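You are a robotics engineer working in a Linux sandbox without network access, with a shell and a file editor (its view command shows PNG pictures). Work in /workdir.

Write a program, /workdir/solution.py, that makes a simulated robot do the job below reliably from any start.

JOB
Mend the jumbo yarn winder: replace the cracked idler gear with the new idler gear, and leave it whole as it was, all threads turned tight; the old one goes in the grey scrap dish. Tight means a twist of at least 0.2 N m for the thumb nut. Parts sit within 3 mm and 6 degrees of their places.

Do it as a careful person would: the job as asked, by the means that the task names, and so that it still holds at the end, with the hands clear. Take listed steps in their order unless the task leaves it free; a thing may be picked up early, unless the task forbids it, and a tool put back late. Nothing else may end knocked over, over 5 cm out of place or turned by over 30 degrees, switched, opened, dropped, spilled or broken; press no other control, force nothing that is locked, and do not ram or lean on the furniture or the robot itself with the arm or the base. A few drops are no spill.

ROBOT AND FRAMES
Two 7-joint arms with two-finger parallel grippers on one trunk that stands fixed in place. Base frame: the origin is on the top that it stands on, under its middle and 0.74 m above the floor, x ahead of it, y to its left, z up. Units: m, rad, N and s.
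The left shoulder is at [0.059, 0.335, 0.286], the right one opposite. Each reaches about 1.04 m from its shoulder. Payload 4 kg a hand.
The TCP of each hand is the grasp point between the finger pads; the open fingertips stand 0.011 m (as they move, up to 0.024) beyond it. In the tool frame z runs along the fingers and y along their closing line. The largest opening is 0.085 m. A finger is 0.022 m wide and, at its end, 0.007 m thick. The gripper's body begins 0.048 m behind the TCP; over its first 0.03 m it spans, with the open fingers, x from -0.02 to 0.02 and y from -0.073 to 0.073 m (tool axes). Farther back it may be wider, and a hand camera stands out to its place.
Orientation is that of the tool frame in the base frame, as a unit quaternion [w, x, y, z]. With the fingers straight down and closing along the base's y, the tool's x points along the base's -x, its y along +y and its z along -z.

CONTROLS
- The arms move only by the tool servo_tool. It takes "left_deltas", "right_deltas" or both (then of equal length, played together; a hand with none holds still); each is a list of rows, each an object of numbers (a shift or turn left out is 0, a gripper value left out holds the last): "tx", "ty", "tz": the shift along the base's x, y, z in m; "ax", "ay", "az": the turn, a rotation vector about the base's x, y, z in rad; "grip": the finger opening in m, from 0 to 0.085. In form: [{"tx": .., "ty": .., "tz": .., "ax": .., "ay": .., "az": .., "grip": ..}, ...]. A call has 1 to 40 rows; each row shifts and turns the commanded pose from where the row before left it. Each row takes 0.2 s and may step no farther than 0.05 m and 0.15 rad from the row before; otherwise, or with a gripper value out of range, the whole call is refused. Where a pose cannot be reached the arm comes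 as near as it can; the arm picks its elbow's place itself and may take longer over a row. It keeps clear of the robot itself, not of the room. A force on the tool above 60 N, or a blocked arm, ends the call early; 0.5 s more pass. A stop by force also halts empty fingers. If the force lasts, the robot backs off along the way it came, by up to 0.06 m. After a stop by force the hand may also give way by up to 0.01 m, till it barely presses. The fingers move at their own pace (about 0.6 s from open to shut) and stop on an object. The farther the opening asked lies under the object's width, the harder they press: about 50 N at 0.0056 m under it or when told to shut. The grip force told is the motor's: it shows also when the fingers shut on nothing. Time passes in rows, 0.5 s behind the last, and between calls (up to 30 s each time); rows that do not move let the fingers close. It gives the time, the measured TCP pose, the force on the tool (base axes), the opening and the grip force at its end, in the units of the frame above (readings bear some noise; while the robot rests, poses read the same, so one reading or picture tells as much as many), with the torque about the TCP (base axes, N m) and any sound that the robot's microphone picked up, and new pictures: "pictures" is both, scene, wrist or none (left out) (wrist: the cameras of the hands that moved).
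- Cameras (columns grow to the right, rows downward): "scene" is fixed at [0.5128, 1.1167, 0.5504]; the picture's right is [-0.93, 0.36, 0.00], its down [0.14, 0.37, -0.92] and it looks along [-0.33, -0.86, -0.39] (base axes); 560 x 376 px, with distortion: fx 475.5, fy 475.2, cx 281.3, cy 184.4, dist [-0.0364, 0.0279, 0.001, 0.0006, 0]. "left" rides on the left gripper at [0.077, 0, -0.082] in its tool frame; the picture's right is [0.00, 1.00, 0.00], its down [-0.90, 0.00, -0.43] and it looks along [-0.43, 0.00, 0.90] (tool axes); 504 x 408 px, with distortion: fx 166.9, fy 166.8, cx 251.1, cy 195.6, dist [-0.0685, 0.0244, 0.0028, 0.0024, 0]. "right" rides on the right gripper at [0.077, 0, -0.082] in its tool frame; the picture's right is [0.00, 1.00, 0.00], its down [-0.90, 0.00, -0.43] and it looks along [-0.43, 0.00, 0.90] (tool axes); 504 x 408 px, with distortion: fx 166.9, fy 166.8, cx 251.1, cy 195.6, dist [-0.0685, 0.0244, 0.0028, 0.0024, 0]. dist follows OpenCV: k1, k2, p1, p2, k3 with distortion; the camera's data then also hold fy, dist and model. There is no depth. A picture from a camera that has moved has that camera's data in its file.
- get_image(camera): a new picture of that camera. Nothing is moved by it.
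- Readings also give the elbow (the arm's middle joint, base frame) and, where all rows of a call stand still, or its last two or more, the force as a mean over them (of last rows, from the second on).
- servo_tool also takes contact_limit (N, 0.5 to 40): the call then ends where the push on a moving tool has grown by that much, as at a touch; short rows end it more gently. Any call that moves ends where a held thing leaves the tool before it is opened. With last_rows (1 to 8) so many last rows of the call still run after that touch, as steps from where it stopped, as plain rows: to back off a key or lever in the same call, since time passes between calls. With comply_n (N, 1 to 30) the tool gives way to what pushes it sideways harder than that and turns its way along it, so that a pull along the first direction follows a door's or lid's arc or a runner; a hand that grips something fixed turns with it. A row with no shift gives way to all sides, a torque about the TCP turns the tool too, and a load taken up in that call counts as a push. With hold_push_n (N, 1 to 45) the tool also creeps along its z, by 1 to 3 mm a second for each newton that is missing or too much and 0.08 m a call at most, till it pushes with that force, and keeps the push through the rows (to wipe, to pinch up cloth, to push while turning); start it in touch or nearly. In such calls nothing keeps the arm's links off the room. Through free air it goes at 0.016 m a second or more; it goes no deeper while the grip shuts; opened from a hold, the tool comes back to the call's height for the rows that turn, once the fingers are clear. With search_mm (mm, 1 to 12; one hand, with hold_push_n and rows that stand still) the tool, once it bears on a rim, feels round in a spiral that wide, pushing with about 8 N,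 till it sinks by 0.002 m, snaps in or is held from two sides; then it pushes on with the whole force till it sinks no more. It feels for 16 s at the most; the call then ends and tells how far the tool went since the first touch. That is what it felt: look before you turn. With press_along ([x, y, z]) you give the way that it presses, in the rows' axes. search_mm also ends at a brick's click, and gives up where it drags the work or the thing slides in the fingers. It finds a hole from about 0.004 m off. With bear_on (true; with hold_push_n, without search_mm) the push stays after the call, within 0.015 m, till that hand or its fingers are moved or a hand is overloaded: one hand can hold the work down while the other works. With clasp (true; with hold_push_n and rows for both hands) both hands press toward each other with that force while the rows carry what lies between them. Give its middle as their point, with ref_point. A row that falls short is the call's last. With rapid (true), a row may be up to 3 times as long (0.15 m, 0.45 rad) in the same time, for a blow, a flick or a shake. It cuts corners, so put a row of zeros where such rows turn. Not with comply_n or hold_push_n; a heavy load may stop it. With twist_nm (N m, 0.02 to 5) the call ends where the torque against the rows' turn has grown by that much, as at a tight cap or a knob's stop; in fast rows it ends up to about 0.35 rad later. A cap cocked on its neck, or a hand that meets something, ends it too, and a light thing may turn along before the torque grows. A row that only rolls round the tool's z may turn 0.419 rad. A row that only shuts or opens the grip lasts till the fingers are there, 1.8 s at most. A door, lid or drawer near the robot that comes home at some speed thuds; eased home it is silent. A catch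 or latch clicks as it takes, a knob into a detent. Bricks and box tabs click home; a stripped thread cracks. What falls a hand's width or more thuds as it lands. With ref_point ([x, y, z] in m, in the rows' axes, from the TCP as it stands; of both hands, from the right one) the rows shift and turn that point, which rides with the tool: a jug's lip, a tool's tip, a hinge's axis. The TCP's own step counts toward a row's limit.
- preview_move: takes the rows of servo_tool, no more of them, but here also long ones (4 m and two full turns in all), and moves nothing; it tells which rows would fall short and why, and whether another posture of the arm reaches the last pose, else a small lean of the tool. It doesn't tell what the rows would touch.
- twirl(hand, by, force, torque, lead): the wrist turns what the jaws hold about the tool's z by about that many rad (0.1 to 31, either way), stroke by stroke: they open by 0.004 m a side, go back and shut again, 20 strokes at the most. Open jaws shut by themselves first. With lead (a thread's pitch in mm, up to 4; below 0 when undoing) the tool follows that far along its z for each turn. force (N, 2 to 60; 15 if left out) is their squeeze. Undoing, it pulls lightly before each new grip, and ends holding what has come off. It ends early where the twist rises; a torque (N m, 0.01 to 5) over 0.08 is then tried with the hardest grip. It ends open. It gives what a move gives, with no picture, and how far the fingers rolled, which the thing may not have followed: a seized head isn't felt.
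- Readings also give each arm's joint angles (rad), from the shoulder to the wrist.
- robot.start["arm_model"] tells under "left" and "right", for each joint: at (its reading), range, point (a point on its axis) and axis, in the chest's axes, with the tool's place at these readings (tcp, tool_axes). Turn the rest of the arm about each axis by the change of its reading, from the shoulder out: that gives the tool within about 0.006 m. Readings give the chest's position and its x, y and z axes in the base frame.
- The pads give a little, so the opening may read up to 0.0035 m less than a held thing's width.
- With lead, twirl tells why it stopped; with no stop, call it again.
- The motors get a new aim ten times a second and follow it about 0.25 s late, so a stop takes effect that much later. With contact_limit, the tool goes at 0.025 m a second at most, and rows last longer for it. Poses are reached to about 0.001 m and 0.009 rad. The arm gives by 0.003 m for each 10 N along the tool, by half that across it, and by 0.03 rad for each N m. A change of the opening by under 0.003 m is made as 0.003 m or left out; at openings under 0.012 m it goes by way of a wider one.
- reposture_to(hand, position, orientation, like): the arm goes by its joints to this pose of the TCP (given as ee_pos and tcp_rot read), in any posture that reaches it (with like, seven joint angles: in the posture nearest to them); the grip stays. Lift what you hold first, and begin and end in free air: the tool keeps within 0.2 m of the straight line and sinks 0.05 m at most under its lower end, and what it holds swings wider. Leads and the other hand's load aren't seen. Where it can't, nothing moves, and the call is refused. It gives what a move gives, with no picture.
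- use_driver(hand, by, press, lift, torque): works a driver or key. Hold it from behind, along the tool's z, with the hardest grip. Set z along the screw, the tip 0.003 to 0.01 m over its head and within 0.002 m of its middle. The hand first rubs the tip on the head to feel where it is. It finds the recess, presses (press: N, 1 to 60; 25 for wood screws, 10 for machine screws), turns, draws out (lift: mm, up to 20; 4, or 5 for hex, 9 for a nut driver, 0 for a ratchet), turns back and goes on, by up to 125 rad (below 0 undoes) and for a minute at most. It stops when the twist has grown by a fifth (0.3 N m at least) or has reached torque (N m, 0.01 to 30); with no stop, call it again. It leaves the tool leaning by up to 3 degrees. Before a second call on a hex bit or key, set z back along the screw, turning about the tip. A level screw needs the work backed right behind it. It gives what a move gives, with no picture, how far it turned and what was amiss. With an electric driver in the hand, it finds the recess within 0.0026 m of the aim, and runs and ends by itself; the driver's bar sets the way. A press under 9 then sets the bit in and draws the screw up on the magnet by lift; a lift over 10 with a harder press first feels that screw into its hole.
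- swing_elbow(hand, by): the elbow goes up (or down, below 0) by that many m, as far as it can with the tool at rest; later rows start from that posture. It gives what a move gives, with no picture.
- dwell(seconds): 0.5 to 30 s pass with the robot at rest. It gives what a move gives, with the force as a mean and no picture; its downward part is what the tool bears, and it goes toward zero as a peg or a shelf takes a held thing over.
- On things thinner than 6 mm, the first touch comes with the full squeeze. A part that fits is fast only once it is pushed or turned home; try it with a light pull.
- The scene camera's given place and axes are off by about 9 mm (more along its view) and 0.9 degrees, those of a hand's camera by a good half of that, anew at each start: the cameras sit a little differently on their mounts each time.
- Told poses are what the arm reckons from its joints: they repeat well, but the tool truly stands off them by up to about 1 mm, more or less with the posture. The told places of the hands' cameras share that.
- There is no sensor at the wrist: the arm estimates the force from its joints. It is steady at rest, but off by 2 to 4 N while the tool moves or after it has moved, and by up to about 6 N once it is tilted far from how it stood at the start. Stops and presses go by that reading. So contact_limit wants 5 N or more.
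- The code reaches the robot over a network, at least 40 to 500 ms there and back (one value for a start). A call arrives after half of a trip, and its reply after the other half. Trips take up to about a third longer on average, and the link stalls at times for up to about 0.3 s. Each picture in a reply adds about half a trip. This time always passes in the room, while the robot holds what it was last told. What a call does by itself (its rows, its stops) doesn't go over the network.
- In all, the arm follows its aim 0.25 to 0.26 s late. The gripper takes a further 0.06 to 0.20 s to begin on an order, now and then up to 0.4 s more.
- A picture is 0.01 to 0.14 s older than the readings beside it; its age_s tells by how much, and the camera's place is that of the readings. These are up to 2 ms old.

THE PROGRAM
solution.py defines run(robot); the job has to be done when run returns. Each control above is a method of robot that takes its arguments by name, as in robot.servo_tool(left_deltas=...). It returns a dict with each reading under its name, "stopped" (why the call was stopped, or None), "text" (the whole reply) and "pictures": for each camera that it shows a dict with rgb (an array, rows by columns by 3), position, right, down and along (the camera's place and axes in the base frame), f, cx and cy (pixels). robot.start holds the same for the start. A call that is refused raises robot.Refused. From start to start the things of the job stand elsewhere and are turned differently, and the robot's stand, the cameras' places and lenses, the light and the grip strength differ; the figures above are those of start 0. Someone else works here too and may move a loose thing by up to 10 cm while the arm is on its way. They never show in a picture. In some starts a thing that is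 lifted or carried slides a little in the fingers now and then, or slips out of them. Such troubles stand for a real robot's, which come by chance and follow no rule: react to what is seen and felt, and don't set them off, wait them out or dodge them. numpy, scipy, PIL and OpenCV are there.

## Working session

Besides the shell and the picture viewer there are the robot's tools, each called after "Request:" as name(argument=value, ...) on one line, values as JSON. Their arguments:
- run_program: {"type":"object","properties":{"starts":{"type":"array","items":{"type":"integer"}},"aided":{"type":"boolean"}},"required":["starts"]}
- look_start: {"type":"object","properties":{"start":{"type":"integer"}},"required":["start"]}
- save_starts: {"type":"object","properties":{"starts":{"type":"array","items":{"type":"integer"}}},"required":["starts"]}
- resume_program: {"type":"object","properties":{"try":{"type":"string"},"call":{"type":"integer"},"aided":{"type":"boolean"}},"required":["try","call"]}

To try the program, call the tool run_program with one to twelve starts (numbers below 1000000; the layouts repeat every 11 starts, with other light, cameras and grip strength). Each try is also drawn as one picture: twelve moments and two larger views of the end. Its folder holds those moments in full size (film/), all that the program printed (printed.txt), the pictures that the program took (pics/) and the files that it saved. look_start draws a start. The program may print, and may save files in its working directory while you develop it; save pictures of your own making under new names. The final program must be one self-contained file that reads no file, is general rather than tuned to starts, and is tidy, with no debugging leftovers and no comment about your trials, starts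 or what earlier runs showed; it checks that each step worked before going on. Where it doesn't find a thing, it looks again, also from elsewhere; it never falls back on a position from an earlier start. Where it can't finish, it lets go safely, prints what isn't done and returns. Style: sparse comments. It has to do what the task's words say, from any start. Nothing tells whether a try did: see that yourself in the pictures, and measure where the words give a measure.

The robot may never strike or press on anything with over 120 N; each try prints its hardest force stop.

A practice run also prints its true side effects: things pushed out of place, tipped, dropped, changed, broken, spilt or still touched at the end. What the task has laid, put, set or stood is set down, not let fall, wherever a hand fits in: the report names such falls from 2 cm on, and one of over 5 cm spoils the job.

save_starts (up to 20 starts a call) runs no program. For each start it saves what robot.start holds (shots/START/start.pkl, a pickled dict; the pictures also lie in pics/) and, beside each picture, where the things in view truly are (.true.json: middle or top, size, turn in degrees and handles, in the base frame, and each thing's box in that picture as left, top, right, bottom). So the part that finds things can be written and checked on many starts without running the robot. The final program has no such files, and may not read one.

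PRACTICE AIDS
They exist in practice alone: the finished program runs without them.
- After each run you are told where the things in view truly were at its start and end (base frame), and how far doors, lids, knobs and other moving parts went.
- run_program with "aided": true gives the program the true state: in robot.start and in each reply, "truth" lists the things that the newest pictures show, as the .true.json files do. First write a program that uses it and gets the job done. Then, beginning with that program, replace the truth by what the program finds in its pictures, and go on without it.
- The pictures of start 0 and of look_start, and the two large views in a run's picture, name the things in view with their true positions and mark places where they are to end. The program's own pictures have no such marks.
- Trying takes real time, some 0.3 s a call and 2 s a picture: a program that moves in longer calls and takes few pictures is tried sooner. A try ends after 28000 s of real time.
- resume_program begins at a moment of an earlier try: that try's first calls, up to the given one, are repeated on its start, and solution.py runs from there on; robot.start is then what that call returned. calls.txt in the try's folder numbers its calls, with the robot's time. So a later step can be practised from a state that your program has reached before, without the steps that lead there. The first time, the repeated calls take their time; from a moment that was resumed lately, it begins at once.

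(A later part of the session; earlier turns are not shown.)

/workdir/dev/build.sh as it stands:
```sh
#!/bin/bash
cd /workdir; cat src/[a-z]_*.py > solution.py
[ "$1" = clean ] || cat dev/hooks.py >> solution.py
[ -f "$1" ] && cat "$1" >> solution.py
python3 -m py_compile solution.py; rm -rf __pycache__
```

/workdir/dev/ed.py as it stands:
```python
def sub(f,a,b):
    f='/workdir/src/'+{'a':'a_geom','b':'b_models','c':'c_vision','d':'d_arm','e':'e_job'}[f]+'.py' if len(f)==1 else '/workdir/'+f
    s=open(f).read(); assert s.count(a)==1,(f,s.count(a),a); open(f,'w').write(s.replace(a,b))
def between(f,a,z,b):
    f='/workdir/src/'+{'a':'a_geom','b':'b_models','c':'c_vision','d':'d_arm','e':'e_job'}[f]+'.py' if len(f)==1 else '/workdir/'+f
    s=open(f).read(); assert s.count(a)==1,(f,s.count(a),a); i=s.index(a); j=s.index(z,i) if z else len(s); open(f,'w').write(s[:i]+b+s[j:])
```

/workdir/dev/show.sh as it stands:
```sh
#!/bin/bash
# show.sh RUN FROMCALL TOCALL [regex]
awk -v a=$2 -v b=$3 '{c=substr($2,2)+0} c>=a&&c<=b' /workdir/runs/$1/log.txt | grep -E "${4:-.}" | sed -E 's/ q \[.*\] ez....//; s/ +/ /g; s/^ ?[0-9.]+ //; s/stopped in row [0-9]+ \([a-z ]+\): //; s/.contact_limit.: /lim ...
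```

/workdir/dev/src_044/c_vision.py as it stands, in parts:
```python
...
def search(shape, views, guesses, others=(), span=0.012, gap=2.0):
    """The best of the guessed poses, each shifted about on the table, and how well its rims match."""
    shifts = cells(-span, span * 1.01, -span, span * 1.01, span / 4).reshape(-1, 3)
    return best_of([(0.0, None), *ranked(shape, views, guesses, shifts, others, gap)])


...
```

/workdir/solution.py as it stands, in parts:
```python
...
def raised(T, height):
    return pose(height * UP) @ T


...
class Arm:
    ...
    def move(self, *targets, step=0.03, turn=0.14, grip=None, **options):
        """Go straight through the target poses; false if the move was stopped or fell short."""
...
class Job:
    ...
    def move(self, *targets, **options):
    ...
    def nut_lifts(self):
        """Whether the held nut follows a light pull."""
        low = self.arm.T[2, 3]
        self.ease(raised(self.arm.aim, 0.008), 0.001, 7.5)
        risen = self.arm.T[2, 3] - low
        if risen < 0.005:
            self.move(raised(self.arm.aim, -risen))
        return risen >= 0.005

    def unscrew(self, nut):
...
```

```bash
cd /workdir && W=100 dev/show.sh 055_start505 108 147 'g3[0-9]|g4[0-9]'; cat > dev/pull2.py <<'E'
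import re,glob,numpy as np
P=re.compile(r'\((-?[\d.]+) (-?[\d.]+) (-?[\d.]+) y.*F \[(\S+), (\S+), (\S+)\]')
out=[]
for f in sorted(glob.glob('runs/0[45][0-9]_*/log.txt')):
    last=prev=None; want=False; un=False
    for l in open(f):
        if '> unscrew' in l: un=True; n=0
        if '> attempt' in l: un=False
        if '. servo' in l:
            p=np.array(list(map(float,P.search(l).groups())))
            if want: out.append((n,'force on the tool' in l,last[2]-prev[2],last[5],last[5]-prev[5],p[2]-last[2],last[2])); want=False; n+=1
            prev,last=last,p
        if un and re.search(r'> ease \(.*\) 0.001 ',l): want=True
o=np.array(out,float)
for n in range(4):
  for st in (1,0):
    r=o[(o[:,0]==n)&(o[:,1]==st)]
    if len(r): print('pull',n,'stopped',st,len(r)); print(np.percentile(r[:,2:],[0,5,50,95,100],axis=0).round(1).T)
E
dev/py dev/pull2.py
```

```text
c108 . servo 1 (419.8 187.8 87.1 y-165.1 t0.3) w27.1 g38 F [2.1, -4.2, 1.4] Tz 0.03 
c109 . servo 13 (420.8 186.1 90.5 y121.6 t0.7) w27.1 g38 F [0.5, -3.2, 5.2] Tz -0.09 
c113 . servo 1 (420.5 187.7 88.7 y-164.9 t0.3) w26.9 g39 F [-0.5, 1.4, 1.4] Tz -0.03 
c114 . servo 13 (421.5 185.5 92.1 y121.7 t0.3) w26.9 g39 F [-3.5, -3.5, 1.9] Tz -0.16 
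c118 . servo 1 (419.4 187.4 89.6 y-164.9 t0.1) w26.9 g39 F [0.6, 0.6, -1.6] Tz 0.09 
c119 . servo 13 (421.2 186.0 93.3 y121.5 t0.7) w26.9 g39 F [-0.1, -1.3, 5.8] Tz -0.26 
c123 . servo 1 (419.7 187.5 90.3 y-165.1 t0.4) w27.1 g39 F [0.7, -2.2, 0.4] Tz 0.06 
c124 . servo 13 (421.1 186.1 93.8 y121.6 t0.8) w27.1 g39 F [1.9, -2.4, 2.6] Tz 0.11 
c128 . servo 1 (420.3 187.9 90.5 y-164.9 t0.2) w27.1 g39 F [1.4, 0.6, 0.7] Tz 0.05 
c129 . servo 13 (421.3 185.7 93.9 y121.4 t1.1) w26.9 g39 F [-2.6, -1.8, 4.0] Tz -0.04 
c133 . servo 1 (419.7 187.3 91.1 y-164.8 t0.2) w26.9 g38 F [1.5, -1.8, 1.4] Tz 0.01 
c134 . servo 13 (420.9 186.2 94.7 y121.8 t0.5) w26.9 g39 F [1.6, -1.6, 2.8] Tz 0.08 
c138 . servo 1 (419.7 187.6 92.8 y-165.3 t0.2) w26.9 g39 F [-0.4, -0.3, -0.4] Tz -0.23 
c139 . servo 13 (421.1 185.9 96.4 y121.4 t0.8) w26.9 g39 F [-3.6, -1.9, 2.5] Tz -0.06 
c140 . servo 8 {lim7.5} (421.0 186.0 96.4 y121.4 t0.9) w26.9 g39 F [-0.5, -1.6, -2.2] Tz -0.06 the f
c141 . servo 1 (421.1 185.9 96.4 y121.6 t0.8) w26.9 g39 F [0.0, -4.1, -2.4] Tz -0.07 
c145 . servo 1 (421.3 187.7 93.6 y-165.2 t0.2) w27.1 g39 F [-0.1, 0.9, 0.3] Tz -0.09 
c146 . servo 13 (422.1 185.2 97.2 y121.3 t0.7) w27.1 g39 F [-1.6, -5.6, 5.6] Tz 0.03 
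c147 . servo 8 {lim7.5} (421.0 187.4 102.1 y121.3 t0.1) w27.1 g39 F [-1.3, -0.2, -0.4] Tz -0.24 
pull 0 stopped 1 112
[[-0.3  0.3  0.7  1.2  3.8]
 [-6.3 -4.4 -0.8  1.6  3.5]
 [-7.3 -4.6 -1.4  1.3  2.9]
 [-0.1  0.   0.   0.   0.1]
 [92.  92.6 93.5 94.2 96.5]]
pull 1 stopped 0 112
[[ 0.2  0.5  1.2  2.   3.9]
 [-2.3 -1.6 -0.2  1.8  5.6]
 [-4.  -2.5 -0.9  1.3  5.3]
 [ 4.9  7.5  8.2  8.9  9.3]
 [93.2 93.8 94.4 95.2 97.7]]
pull 2 stopped 0 1
[[ 1.1  1.1  1.1  1.1  1.1]
 [-0.8 -0.8 -0.8 -0.8 -0.8]
 [-0.5 -0.5 -0.5 -0.5 -0.5]
 [ 8.   8.   8.   8.   8. ]
 [94.6 94.6 94.6 94.6 94.6]]
```

```bash
cd /workdir && grep -E " c(108|109|110|111|112|113|114) " runs/055_start505/log.txt | sed 's/  */ /g' | cut -c1-330; W=100 dev/show.sh 055_start505 50 75 'servo 13'; sed -n 106,116p runs/055_start505/calls.txt
```

```text
 244.6 c108 . servo 1 (419.8 187.8 87.1 y-165.1 t0.3) w27.1 g38 F [2.1, -4.2, 1.4] Tz 0.03 q [-0.28, 0.77, -1.0, 2.0, 0.86, 0.88, 1.68] ez0.59 
 248.9 c109 . servo 13 (420.8 186.1 90.5 y121.6 t0.7) w27.1 g38 F [0.5, -3.2, 5.2] Tz -0.09 q [1.17, 0.83, 1.25, 2.05, -0.97, 1.03, -1.53] ez0.57 
 250.3 c110 . servo 1 (420.9 186.1 90.5 y121.6 t0.7) w35.5 g0 F [0.1, 2.3, 2.2] Tz -0.13 q [1.17, 0.83, 1.25, 2.05, -0.97, 1.03, -1.53] ez0.57 
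 254.7 c111 . servo 13 (419.7 188.7 88.2 y-165.5 t0.9) w35.5 g0 F [-0.3, 2.5, 1.9] Tz 0.12 q [-0.37, 0.88, -1.18, 2.0, 1.0, 1.0, 1.57] ez0.56 
 255.5 c112 . servo 1 (420.5 187.8 88.6 y-164.9 t0.3) w35.5 g0 F [-0.3, 1.2, 1.1] Tz -0.02 q [-0.35, 0.87, -1.17, 1.98, 0.99, 1.02, 1.56] ez0.56 
 255.5 c112 > grip_nut thumb nut 
 256.7 c113 . servo 1 (420.5 187.7 88.7 y-164.9 t0.3) w26.9 g39 F [-0.5, 1.4, 1.4] Tz -0.03 q [-0.35, 0.87, -1.17, 1.98, 0.99, 1.02, 1.56] ez0.56 
 261.1 c114 . servo 13 (421.5 185.5 92.1 y121.7 t0.3) w26.9 g39 F [-3.5, -3.5, 1.9] Tz -0.16 q [1.16, 0.81, 1.23, 2.04, -0.94, 1.01, -1.57] ez0.57 
c55 . servo 13 (521.9 185.0 91.1 y125.9 t0.8) w26.9 g39 F [-0.3, -1.7, 2.9] Tz -0.07 
c57 . servo 13 (521.8 188.8 88.6 y-160.9 t1.1) w36.0 g0 F [0.5, 0.6, 1.2] Tz -0.04 
c60 . servo 13 (521.2 185.9 92.8 y126.3 t0.8) w26.9 g39 F [-1.6, -3.0, 3.8] Tz -0.06 
c62 . servo 13 (520.3 188.1 90.1 y-160.6 t0.9) w36.5 g0 F [0.0, 0.5, 0.8] Tz 0.01 
c65 . servo 13 (521.0 186.0 93.5 y126.1 t0.5) w27.1 g39 F [-2.4, -1.6, 3.3] Tz -0.09 
c67 . servo 13 (520.1 188.2 89.7 y-160.8 t0.6) w35.5 g0 F [0.6, 0.7, 2.1] Tz 0.02 
c70 . servo 13 (521.4 185.7 94.1 y126.5 t0.6) w27.1 g38 F [0.9, -1.5, 0.4] Tz 0.13 
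c72 . servo 13 (520.6 187.9 91.9 y-160.8 t0.6) w35.5 g0 F [-0.8, -0.3, 2.2] Tz 0.11 
c75 . servo 13 (521.2 186.0 94.1 y126.4 t0.6) w26.9 g39 F [-1.7, -1.1, 3.0] Tz -0.03 
106 241.1 s servo_tool
107 243.4 s servo_tool
108 244.6 s servo_tool
109 248.9 s servo_tool
110 250.3 s servo_tool
111 254.7 s servo_tool
112 255.5 s servo_tool
113 256.7 s servo_tool
114 261.1 s servo_tool
115 262.9 s servo_tool
116 267.5 s servo_tool
```

```bash
cd /workdir && cat > dev/_e.py <<'E'
from ed import *
sub('e', """        risen = self.arm.T[2, 3] - low
        if risen < 0.005:
            self.move(raised(self.arm.aim, -risen))
        return risen >= 0.005
""", """        return self.arm.T[2, 3] - low > 0.002
""")
E
dev/py dev/_e.py; dev/build.sh clean; awk 'length>120' solution.py | wc -l; grep -cE "truth|pickle|open\(" solution.py; cp solution.py dev/final_056.py
```

```text
0
0
```

Request:
run_program(starts=[2000,2001,2002,2003,2004,2005,2006,2007,2008,2009,2010,2011])

```text
start 2000: the program ran to its end; ended at 1114 s after 482 calls; force stops 0; side effects: none; picture: runs/056_start2000/film.png
truly, at the start (base frame, m): crank wheel middle [0.22, 0.45, 0.054], turned 90.0 degrees; idler gear middle [0.291, 0.29, 0.014], turned -136.0 degrees; gear bridge middle [0.22, 0.561, 0.055], turned 90.0 degrees; winding head middle [0.22, 0.584, 0.125], turned 108.0 degrees; axle cap middle [0.22, 0.45, 0.051], turned 90.0 degrees; thumb nut middle [0.27, 0.537, 0.068], turned 90.0 degrees; thumb nut middle [0.17, 0.537, 0.068], turned 90.0 degrees; cracked idler gear middle [0.218, 0.537, 0.035], turned 90.0 degrees; grey scrap dish top [0.22, 0.16, 0.003], turned 90.0 degrees
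truly, at the end (base frame, m): crank wheel middle [0.22, 0.45, 0.054], turned 90.0 degrees; idler gear middle [0.22, 0.537, 0.035], turned 62.0 degrees; gear bridge middle [0.22, 0.561, 0.055], turned 90.0 degrees; winding head middle [0.22, 0.584, 0.125], turned 107.0 degrees; axle cap middle [0.22, 0.45, 0.051], turned 90.0 degrees; thumb nut middle [0.27, 0.537, 0.068], turned -142.0 degrees; thumb nut middle [0.17, 0.537, 0.068], turned -35.0 degrees; cracked idler gear middle [0.219, 0.162, 0.018], turned 76.0 degrees; grey scrap dish top [0.22, 0.16, 0.003], turned 90.0 degrees; grey scrap dish middle [0.22, 0.16, 0.011], turned 90.0 degrees; folded orange t-shirt middle [0.204, -0.143, 0.052], turned 90.0 degrees; folded orange t-shirt middle [0.202, -0.15, 0.031], turned 91.0 degrees; folded orange t-shirt middle [0.214, -0.144, 0.01], turned 89.0 degrees

start 2001: the program ran to its end; ended at 56 s after 21 calls; force stops 0; side effects: none; picture: runs/056_start2001/film.png
truly, at the start (base frame, m): crank wheel middle [0.47, 0.1, 0.054], turned 90.0 degrees; spindle gear middle [0.47, 0.233, 0.05], turned 108.0 degrees; idler gear middle [0.363, -0.069, 0.014], turned -135.0 degrees; gear bridge middle [0.47, 0.211, 0.055], turned 90.0 degrees; winding head middle [0.47, 0.234, 0.125], turned 108.0 degrees; axle cap middle [0.47, 0.1, 0.051], turned 90.0 degrees; thumb nut middle [0.52, 0.187, 0.068], turned 90.0 degrees; thumb nut middle [0.42, 0.187, 0.068], turned 90.0 degrees; cracked idler gear middle [0.468, 0.187, 0.035], turned 90.0 degrees; grey scrap dish top [0.47, -0.19, 0.003], turned 90.0 degrees; winder leaflet middle [0.177, -0.051, 0.133], turned 85.0 degrees; grey scrap dish middle [0.47, -0.19, 0.011], turned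 90.0 degrees
truly, at the end (base frame, m): crank wheel middle [0.47, 0.1, 0.054], turned 90.0 degrees; idler gear middle [0.363, -0.069, 0.014], turned -135.0 degrees; gear bridge middle [0.47, 0.211, 0.055], turned 90.0 degrees; winding head middle [0.47, 0.234, 0.125], turned 108.0 degrees; axle cap middle [0.47, 0.1, 0.051], turned 90.0 degrees; thumb nut middle [0.52, 0.187, 0.068], turned 90.0 degrees; thumb nut middle [0.42, 0.187, 0.068], turned 90.0 degrees; cracked idler gear middle [0.468, 0.187, 0.035], turned 90.0 degrees; grey scrap dish top [0.47, -0.19, 0.003], turned 90.0 degrees
Stopped because the winder does not look as it should. Not done: find the winder, the new gear and the dish; take off the winding head; measure the winder; take off a thumb nut; take off a thumb nut; take off the gear bridge; put the cracked gear in the dish; put on the new gear; put back the gear bridge; put back a thumb nut; put back a thumb nut; tighten a thumb nut; tighten a thumb nut; put back the winding head; check the result

start 2002: the program ran to its end; ended at 56 s after 24 calls; force stops 0; side effects: none; picture: runs/056_start2002/film.png
truly, at the start (base frame, m): crank wheel middle [0.22, 0.45, 0.054], turned 90.0 degrees; spindle gear middle [0.22, 0.583, 0.05], turned 108.0 degrees; idler gear middle [0.165, 0.298, 0.014], turned -140.0 degrees; gear bridge middle [0.22, 0.561, 0.055], turned 90.0 degrees; winding head middle [0.22, 0.584, 0.125], turned 108.0 degrees; axle cap middle [0.22, 0.45, 0.051], turned 90.0 degrees; thumb nut middle [0.27, 0.537, 0.068], turned 90.0 degrees; thumb nut middle [0.17, 0.537, 0.068], turned 90.0 degrees; cracked idler gear middle [0.218, 0.537, 0.035], turned 90.0 degrees; grey scrap dish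 top [0.22, 0.16, 0.003], turned 90.0 degrees; folded orange t-shirt middle [0.204, -0.143, 0.052], turned 90.0 degrees
truly, at the end (base frame, m): crank wheel middle [0.22, 0.45, 0.054], turned 90.0 degrees; spindle gear middle [0.22, 0.583, 0.05], turned 108.0 degrees; idler gear middle [0.165, 0.298, 0.014], turned -140.0 degrees; gear bridge middle [0.22, 0.561, 0.055], turned 90.0 degrees; winding head middle [0.22, 0.584, 0.125], turned 108.0 degrees; axle cap middle [0.22, 0.45, 0.051], turned 90.0 degrees; thumb nut middle [0.27, 0.537, 0.068], turned 90.0 degrees; thumb nut middle [0.17, 0.537, 0.068], turned 90.0 degrees; cracked idler gear middle [0.218, 0.537, 0.035], turned 90.0 degrees; grey scrap dish top [0.22, 0.16, 0.003], turned 90.0 degrees; winder leaflet middle [-0.19, 0.371, 0.133], turned 86.0 degrees
Stopped because the winder does not look as it should. Not done: find the winder, the new gear and the dish; take off the winding head; measure the winder; take off a thumb nut; take off a thumb nut; take off the gear bridge; put the cracked gear in the dish; put on the new gear; put back the gear bridge; put back a thumb nut; put back a thumb nut; tighten a thumb nut; tighten a thumb nut; put back the winding head; check the result

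start 2003: the program ran to its end; ended at 1023 s after 464 calls; force stops 0; side effects: none; picture: runs/056_start2003/film.png
truly, at the start (base frame, m): crank wheel middle [0.198, -0.368, 0.054], turned -45.0 degrees; spindle gear middle [0.292, -0.462, 0.05], turned -27.0 degrees; idler gear middle [0.43, -0.353, 0.014], turned 147.0 degrees; gear bridge middle [0.276, -0.446, 0.055], turned -45.0 degrees; winding head middle [0.293, -0.462, 0.125], turned -27.0 degrees; axle cap middle [0.198, -0.368, 0.051], turned -45.0 degrees; thumb nut middle [0.224, -0.464, 0.068], turned -45.0 degrees; thumb nut middle [0.295, -0.394, 0.068], turned -45.0 degrees; cracked idler gear middle [0.261, -0.428, 0.035], turned -45.0 degrees; grey scrap dish top [0.11, -0.169, 0.003], turned 128.0 degrees; winder leaflet middle [0.379, 0.018, 0.133], turned -38.0 degrees
truly, at the end (base frame, m): crank wheel middle [0.198, -0.368, 0.054], turned -45.0 degrees; spindle gear middle [0.292, -0.462, 0.05], turned -26.0 degrees; idler gear middle [0.259, -0.429, 0.035], turned 93.0 degrees; gear bridge middle [0.277, -0.446, 0.055], turned -45.0 degrees; winding head middle [0.293, -0.462, 0.125], turned -26.0 degrees; axle cap middle [0.198, -0.368, 0.051], turned -45.0 degrees; thumb nut middle [0.224, -0.464, 0.068], turned 45.0 degrees; thumb nut middle [0.295, -0.394, 0.068], turned 47.0 degrees; cracked idler gear middle [0.108, -0.167, 0.018], turned 53.0 degrees; grey scrap dish top [0.11, -0.169, 0.003], turned 128.0 degrees; grey scrap dish middle [0.11, -0.169, 0.011], turned 128.0 degrees; winder leaflet middle [0.379, 0.018, 0.133], turned -38.0 degrees; folded orange t-shirt middle [-0.21, 0.063, 0.052], turned -45.0 degrees; folded orange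 t-shirt middle [-0.213, 0.069, 0.031], turned -44.0 degrees; folded orange t-shirt middle [-0.218, 0.056, 0.01], turned -46.0 degrees

start 2004: the program ran to its end; ended at 908 s after 448 calls; force stops 0; side effects: none; picture: runs/056_start2004/film.png
truly, at the start (base frame, m): crank wheel middle [0.22, 0.45, 0.054], turned 90.0 degrees; spindle gear middle [0.22, 0.583, 0.05], turned 108.0 degrees; idler gear middle [0.332, 0.287, 0.014], turned -119.0 degrees; gear bridge middle [0.22, 0.561, 0.055], turned 90.0 degrees; winding head middle [0.22, 0.584, 0.125], turned 108.0 degrees; axle cap middle [0.22, 0.45, 0.051], turned 90.0 degrees; thumb nut middle [0.27, 0.537, 0.068], turned 90.0 degrees; thumb nut middle [0.17, 0.537, 0.068], turned 90.0 degrees; cracked idler gear middle [0.218, 0.537, 0.035], turned 90.0 degrees; grey scrap dish top [0.202, 0.264, 0.003], turned 173.0 degrees; folded orange t-shirt middle [0.204, -0.143, 0.052], turned 90.0 degrees
truly, at the end (base frame, m): crank wheel middle [0.22, 0.45, 0.054], turned 90.0 degrees; spindle gear middle [0.22, 0.583, 0.05], turned 107.0 degrees; idler gear middle [0.22, 0.537, 0.035], turned 173.0 degrees; gear bridge middle [0.22, 0.561, 0.055], turned 90.0 degrees; winding head middle [0.22, 0.584, 0.125], turned 107.0 degrees; axle cap middle [0.22, 0.45, 0.051], turned 90.0 degrees; thumb nut middle [0.27, 0.537, 0.068], turned -144.0 degrees; thumb nut middle [0.17, 0.537, 0.068], turned 17.0 degrees; cracked idler gear middle [0.206, 0.262, 0.018], turned 98.0 degrees; grey scrap dish top [0.202, 0.264, 0.003], turned 173.0 degrees; grey scrap dish middle [0.202, 0.264, 0.011], turned 173.0 degrees; winder leaflet middle [-0.139, 0.387, 0.133], turned 95.0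 degrees; folded orange t-shirt middle [0.204, -0.143, 0.052], turned 90.0 degrees

start 2005: the program ran to its end; ended at 946 s after 435 calls; force stops 0; side effects: none; picture: runs/056_start2005/film.png
truly, at the start (base frame, m): crank wheel middle [0.47, 0.1, 0.054], turned 90.0 degrees; spindle gear middle [0.47, 0.233, 0.05], turned 108.0 degrees; idler gear middle [0.353, -0.029, 0.014], turned 66.0 degrees; gear bridge middle [0.47, 0.211, 0.055], turned 90.0 degrees; winding head middle [0.47, 0.234, 0.125], turned 108.0 degrees; axle cap middle [0.47, 0.1, 0.051], turned 90.0 degrees; thumb nut middle [0.52, 0.187, 0.068], turned 90.0 degrees; thumb nut middle [0.42, 0.187, 0.068], turned 90.0 degrees; cracked idler gear middle [0.468, 0.187, 0.035], turned 90.0 degrees; grey scrap dish top [0.47, -0.19, 0.003], turned 90.0 degrees; winder leaflet middle [0.159, -0.019, 0.133], turned 90.0 degrees; grey scrap dish middle [0.47, -0.19, 0.011], turned 90.0 degrees
truly, at the end (base frame, m): crank wheel middle [0.47, 0.1, 0.054], turned 90.0 degrees; idler gear middle [0.47, 0.186, 0.035], turned 35.0 degrees; gear bridge middle [0.47, 0.211, 0.055], turned 90.0 degrees; winding head middle [0.47, 0.234, 0.125], turned 108.0 degrees; axle cap middle [0.47, 0.1, 0.051], turned 90.0 degrees; thumb nut middle [0.52, 0.187, 0.068], turned -163.0 degrees; thumb nut middle [0.42, 0.187, 0.068], turned -172.0 degrees; cracked idler gear middle [0.468, -0.189, 0.018], turned 71.0 degrees; grey scrap dish top [0.47, -0.19, 0.003], turned 90.0 degrees; grey scrap dish middle [0.47, -0.19, 0.011], turned 90.0 degrees; winder leaflet middle [0.159, -0.019, 0.133], turned 90.0 degrees; folded orange t-shirt middle [0.454, -0.493, 0.052],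 turned 90.0 degrees; folded orange t-shirt middle [0.452, -0.5, 0.031], turned 91.0 degrees; folded orange t-shirt middle [0.464, -0.494, 0.01], turned 89.0 degrees

start 2006: the program ran to its end; ended at 972 s after 420 calls; force stops 0; side effects: none; picture: runs/056_start2006/film.png
truly, at the start (base frame, m): crank wheel middle [0.22, 0.45, 0.054], turned 90.0 degrees; idler gear middle [0.352, 0.373, 0.014], turned 50.0 degrees; gear bridge middle [0.22, 0.561, 0.055], turned 90.0 degrees; winding head middle [0.22, 0.584, 0.125], turned 108.0 degrees; axle cap middle [0.22, 0.45, 0.051], turned 90.0 degrees; thumb nut middle [0.27, 0.537, 0.068], turned 90.0 degrees; thumb nut middle [0.17, 0.537, 0.068], turned 90.0 degrees; cracked idler gear middle [0.218, 0.537, 0.035], turned 90.0 degrees; grey scrap dish top [0.274, 0.214, 0.003], turned -145.0 degrees; folded orange t-shirt middle [0.204, -0.143, 0.052], turned 90.0 degrees; grey scrap dish middle [0.274, 0.214, 0.011], turned -145.0 degrees; folded orange t-shirt middle [0.202, -0.15, 0.031], turned 91.0 degrees; folded orange t-shirt middle [0.214, -0.144, 0.01], turned 89.0 degrees
truly, at the end (base frame, m): crank wheel middle [0.22, 0.45, 0.054], turned 90.0 degrees; idler gear middle [0.22, 0.537, 0.035], turned -48.0 degrees; gear bridge middle [0.219, 0.561, 0.055], turned 90.0 degrees; winding head middle [0.22, 0.584, 0.125], turned 107.0 degrees; axle cap middle [0.22, 0.45, 0.051], turned 90.0 degrees; thumb nut middle [0.27, 0.537, 0.068], turned -147.0 degrees; thumb nut middle [0.17, 0.537, 0.068], turned -154.0 degrees; cracked idler gear middle [0.272, 0.215, 0.018], turned 93.0 degrees; grey scrap dish top [0.274, 0.214, 0.003], turned -145.0 degrees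; grey scrap dish middle [0.274, 0.214, 0.011], turned -145.0 degrees; folded orange t-shirt middle [0.204, -0.143, 0.052], turned 90.0 degrees; folded orange t-shirt middle [0.202, -0.15, 0.031], turned 91.0 degrees; folded orange t-shirt middle [0.214, -0.144, 0.01], turned 89.0 degrees; winder leaflet middle [-0.151, 0.438, 0.133], turned 99.0 degrees

start 2007: the program ran to its end; ended at 1115 s after 472 calls; force stops 0; side effects: none; picture: runs/056_start2007/film.png
truly, at the start (base frame, m): crank wheel middle [0.47, 0.1, 0.054], turned 90.0 degrees; spindle gear middle [0.47, 0.233, 0.05], turned 108.0 degrees; idler gear middle [0.422, -0.06, 0.014], turned 81.0 degrees; gear bridge middle [0.47, 0.211, 0.055], turned 90.0 degrees; winding head middle [0.47, 0.234, 0.125], turned 108.0 degrees; axle cap middle [0.47, 0.1, 0.051], turned 90.0 degrees; thumb nut middle [0.52, 0.187, 0.068], turned 90.0 degrees; thumb nut middle [0.42, 0.187, 0.068], turned 90.0 degrees; cracked idler gear middle [0.468, 0.187, 0.035], turned 90.0 degrees; grey scrap dish top [0.47, -0.19, 0.003], turned 90.0 degrees; winder leaflet middle [0.199, -0.017, 0.133], turned 102.0 degrees; grey scrap dish middle [0.47, -0.19, 0.011], turned 90.0 degrees
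truly, at the end (base frame, m): crank wheel middle [0.47, 0.1, 0.054], turned 90.0 degrees; idler gear middle [0.471, 0.187, 0.035], turned 34.0 degrees; gear bridge middle [0.47, 0.211, 0.055], turned 90.0 degrees; winding head middle [0.47, 0.234, 0.125], turned 107.0 degrees; axle cap middle [0.47, 0.1, 0.051], turned 90.0 degrees; thumb nut middle [0.52, 0.187, 0.068], turned 97.0 degrees; thumb nut middle [0.42, 0.187, 0.068], turned -149.0 degrees; cracked idler gear middle [0.469, -0.187, 0.018], turned 71.0 degrees; grey scrap dish top [0.47, -0.19, 0.003], turned 90.0 degrees; grey scrap dish middle [0.47, -0.19, 0.011], turned 90.0 degrees; winder leaflet middle [0.199, -0.017, 0.133], turned 102.0 degrees; folded orange t-shirt middle [0.454, -0.493, 0.052], turned 90.0 degrees; folded orange t-shirt middle [0.452, -0.5, 0.031], turned 91.0 degrees; folded orange t-shirt middle [0.464, -0.494, 0.01], turned 89.0 degrees

start 2008: the program ran to its end; ended at 1096 s after 535 calls; force stops 0; side effects: none; picture: runs/056_start2008/film.png
truly, at the start (base frame, m): crank wheel middle [0.22, 0.45, 0.054], turned 90.0 degrees; spindle gear middle [0.22, 0.583, 0.05], turned 108.0 degrees; idler gear middle [0.307, 0.287, 0.014], turned 43.0 degrees; gear bridge middle [0.22, 0.561, 0.055], turned 90.0 degrees; winding head middle [0.22, 0.584, 0.125], turned 108.0 degrees; axle cap middle [0.22, 0.45, 0.051], turned 90.0 degrees; thumb nut middle [0.27, 0.537, 0.068], turned 90.0 degrees; thumb nut middle [0.17, 0.537, 0.068], turned 90.0 degrees; cracked idler gear middle [0.218, 0.537, 0.035], turned 90.0 degrees; grey scrap dish top [0.172, 0.227, 0.003], turned -93.0 degrees; folded orange t-shirt middle [0.204, -0.143,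 0.052], turned 90.0 degrees; folded orange t-shirt middle [0.202, -0.15, 0.031], turned 91.0 degrees; folded orange t-shirt middle [0.214, -0.144, 0.01], turned 89.0 degrees; grey scrap dish middle [0.172, 0.227, 0.011], turned -93.0 degrees
truly, at the end (base frame, m): crank wheel middle [0.22, 0.45, 0.054], turned 89.0 degrees; spindle gear middle [0.22, 0.583, 0.05], turned 98.0 degrees; idler gear middle [0.22, 0.536, 0.035], turned -43.0 degrees; gear bridge middle [0.22, 0.561, 0.055], turned 90.0 degrees; winding head middle [0.22, 0.584, 0.125], turned 98.0 degrees; axle cap middle [0.22, 0.45, 0.051], turned 90.0 degrees; thumb nut middle [0.27, 0.537, 0.068], turned -145.0 degrees; thumb nut middle [0.17, 0.537, 0.068], turned -128.0 degrees; cracked idler gear middle [0.176, 0.227, 0.018], turned 82.0 degrees; grey scrap dish top [0.172, 0.227, 0.003], turned -93.0 degrees; grey scrap dish middle [0.172, 0.227, 0.011], turned -93.0 degrees; winder leaflet middle [-0.159, 0.457, 0.133], turned 81.0 degrees; folded orange t-shirt middle [0.204, -0.143, 0.052], turned 90.0 degrees; folded orange t-shirt middle [0.202, -0.15, 0.031], turned 91.0 degrees; folded orange t-shirt middle [0.214, -0.144, 0.01], turned 89.0 degrees

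start 2009: the program ran to its end; ended at 1367 s after 614 calls; force stops 0; side effects: none; picture: runs/056_start2009/film.png
truly, at the start (base frame, m): crank wheel middle [0.47, 0.1, 0.054], turned 90.0 degrees; spindle gear middle [0.47, 0.233, 0.05], turned 108.0 degrees; idler gear middle [0.493, -0.068, 0.014], turned 147.0 degrees; gear bridge middle [0.47, 0.211, 0.055], turned 90.0 degrees; winding head middle [0.47, 0.234, 0.125], turned 108.0 degrees; axle cap middle [0.47, 0.1, 0.051], turned 90.0 degrees; thumb nut middle [0.52, 0.187, 0.068], turned 90.0 degrees; thumb nut middle [0.42, 0.187, 0.068], turned 90.0 degrees; cracked idler gear middle [0.468, 0.187, 0.035], turned 90.0 degrees; grey scrap dish top [0.47, -0.19, 0.003], turned 90.0 degrees; winder leaflet middle [0.187, 0.025, 0.133], turned 98.0 degrees; grey scrap dish middle [0.47, -0.19, 0.011], turned 90.0 degrees
truly, at the end (base frame, m): crank wheel middle [0.47, 0.1, 0.054], turned 90.0 degrees; idler gear middle [0.47, 0.187, 0.035], turned 90.0 degrees; gear bridge middle [0.47, 0.211, 0.055], turned 90.0 degrees; winding head middle [0.47, 0.234, 0.125], turned 109.0 degrees; axle cap middle [0.47, 0.1, 0.051], turned 90.0 degrees; thumb nut middle [0.52, 0.187, 0.068], turned -166.0 degrees; thumb nut middle [0.42, 0.187, 0.068], turned -8.0 degrees; cracked idler gear middle [0.47, -0.191, 0.018], turned 71.0 degrees; grey scrap dish top [0.47, -0.19, 0.003], turned 90.0 degrees; grey scrap dish middle [0.47, -0.19, 0.011], turned 90.0 degrees; winder leaflet middle [0.183, 0.025, 0.133], turned 99.0 degrees; folded orange t-shirt middle [0.454, -0.493, 0.052], turned 90.0 degrees; folded orange t-shirt middle [0.452, -0.5, 0.031], turned 91.0 degrees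; folded orange t-shirt middle [0.464, -0.494, 0.01], turned 89.0 degrees

start 2010: the program ran to its end; ended at 1025 s after 482 calls; force stops 0; side effects: none; picture: runs/056_start2010/film.png
truly, at the start (base frame, m): crank wheel middle [0.22, 0.45, 0.054], turned 90.0 degrees; spindle gear middle [0.22, 0.583, 0.05], turned 108.0 degrees; idler gear middle [0.165, 0.276, 0.014], turned -75.0 degrees; gear bridge middle [0.22, 0.561, 0.055], turned 90.0 degrees; winding head middle [0.22, 0.584, 0.125], turned 108.0 degrees; axle cap middle [0.22, 0.45, 0.051], turned 90.0 degrees; thumb nut middle [0.27, 0.537, 0.068], turned 90.0 degrees; thumb nut middle [0.17, 0.537, 0.068], turned 90.0 degrees; cracked idler gear middle [0.218, 0.537, 0.035], turned 90.0 degrees; grey scrap dish top [0.22, 0.16, 0.003], turned 90.0 degrees; grey scrap dish middle [0.22, 0.16, 0.011], turned 90.0 degrees; folded orange t-shirt middle [0.204, -0.143, 0.052], turned 90.0 degrees
truly, at the end (base frame, m): crank wheel middle [0.22, 0.45, 0.054], turned 90.0 degrees; idler gear middle [0.22, 0.536, 0.035], turned -103.0 degrees; gear bridge middle [0.22, 0.561, 0.055], turned 90.0 degrees; winding head middle [0.22, 0.584, 0.125], turned 106.0 degrees; axle cap middle [0.22, 0.45, 0.051], turned 90.0 degrees; thumb nut middle [0.27, 0.537, 0.068], turned -147.0 degrees; thumb nut middle [0.17, 0.537, 0.068], turned -157.0 degrees; cracked idler gear middle [0.219, 0.16, 0.018], turned 77.0 degrees; grey scrap dish top [0.22, 0.16, 0.003], turned 90.0 degrees; grey scrap dish middle [0.22, 0.16, 0.011], turned 90.0 degrees; folded orange t-shirt middle [0.204, -0.143, 0.052], turned 90.0 degrees; folded orange t-shirt middle [0.202, -0.15, 0.031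], turned 91.0 degrees

start 2011: the program ran to its end; ended at 964 s after 438 calls; force stops 0; side effects: none; picture: runs/056_start2011/film.png
truly, at the start (base frame, m): crank wheel middle [0.22, 0.45, 0.054], turned 90.0 degrees; spindle gear middle [0.22, 0.583, 0.05], turned 108.0 degrees; idler gear middle [0.291, 0.29, 0.014], turned -136.0 degrees; gear bridge middle [0.22, 0.561, 0.055], turned 90.0 degrees; winding head middle [0.22, 0.584, 0.125], turned 108.0 degrees; axle cap middle [0.22, 0.45, 0.051], turned 90.0 degrees; thumb nut middle [0.27, 0.537, 0.068], turned 90.0 degrees; thumb nut middle [0.17, 0.537, 0.068], turned 90.0 degrees; cracked idler gear middle [0.218, 0.537, 0.035], turned 90.0 degrees; grey scrap dish top [0.22, 0.16, 0.003], turned 90.0 degrees
truly, at the end (base frame, m): crank wheel middle [0.22, 0.45, 0.054], turned 90.0 degrees; idler gear middle [0.22, 0.537, 0.035], turned 7.0 degrees; gear bridge middle [0.22, 0.561, 0.055], turned 90.0 degrees; winding head middle [0.22, 0.584, 0.125], turned 106.0 degrees; axle cap middle [0.22, 0.45, 0.051], turned 90.0 degrees; thumb nut middle [0.27, 0.537, 0.068], turned -147.0 degrees; thumb nut middle [0.17, 0.537, 0.068], turned -154.0 degrees; cracked idler gear middle [0.219, 0.16, 0.018], turned 77.0 degrees; grey scrap dish top [0.22, 0.16, 0.003], turned 90.0 degrees; grey scrap dish middle [0.22, 0.16, 0.011], turned 90.0 degrees; folded orange t-shirt middle [0.204, -0.143, 0.052], turned 90.0 degrees; folded orange t-shirt middle [0.202, -0.15, 0.031], turned 91.0 degrees; folded orange t-shirt middle [0.214, -0.144, 0.01], turned 89.0 degrees
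```

```bash
cd /workdir && ls && ls src dev runs | head -150 && wc -l src/*.py solution.py
```

```text
dev
pics
runs
shots
solution.py
src
start0
dev:
_e.py
anytest.py
base.py
build.sh
carry.py
dish.py
ed.py
elbow.py
exp1.py
exp2.py
exp3.py
exp4.py
final_046.py
final_056.py
fw.py
geo.py
geofit.py
gr.py
hooks.py
hw.py
ins.py
ins2.py
kin.py
loc.py
m2.py
m3.py
maps.py
models0.py
mont.py
mounts.pkl
moved.py
odd.py
offjob.py
op.py
peek.py
pull.py
pull2.py
py
qplot.py
rec.py
rec2.py
refit.py
resume.py
sheet.py
show.sh
src_022
src_025
src_027
src_029
src_032
src_043
src_044
st.py
t1.py
t2.py
t3.py
tight.py
track.py
truth.py
vz.py
x_thread.py

runs:
002_start0
003_start5
004_start5
005_start5
006_start5
007_start5
008_start5
009_start5
010_start5
011_start5
012_start5
013_start5
014_start5
017_start5
018_start5
019_start5
020_start5
021_start5
022_start0
022_start1
022_start3
022_start4
023_start4
024_start12
024_start6
024_start7
024_start8
025_start10
025_start12
025_start13
025_start14
025_start17
025_start18
025_start8
025_start9
026_start19
026_start23
027_start20
027_start21
027_start24
027_start25
027_start27
027_start28
027_start34
027_start45
028_start100
028_start101
028_start102
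028_start103
028_start104
028_start105
028_start106
028_start107
028_start108
028_start109
028_start110
028_start111
029_start112
029_start113
029_start114
029_start115
029_start116
029_start117
029_start118
029_start119
029_start120
029_start122
030_start102
031_start117
032_start130
032_start131
032_start132
032_start133
032_start134
032_start135
032_start136
032_start137
032_start138
032_start139
032_start140
032_start141
034_start135
035_start136
036_start136
037_start133
037_start141
   197 src/a_geom.py
    96 src/b_models.py
   266 src/c_vision.py
   320 src/d_arm.py
   834 src/e_job.py
  1713 solution.py
  3426 total
```

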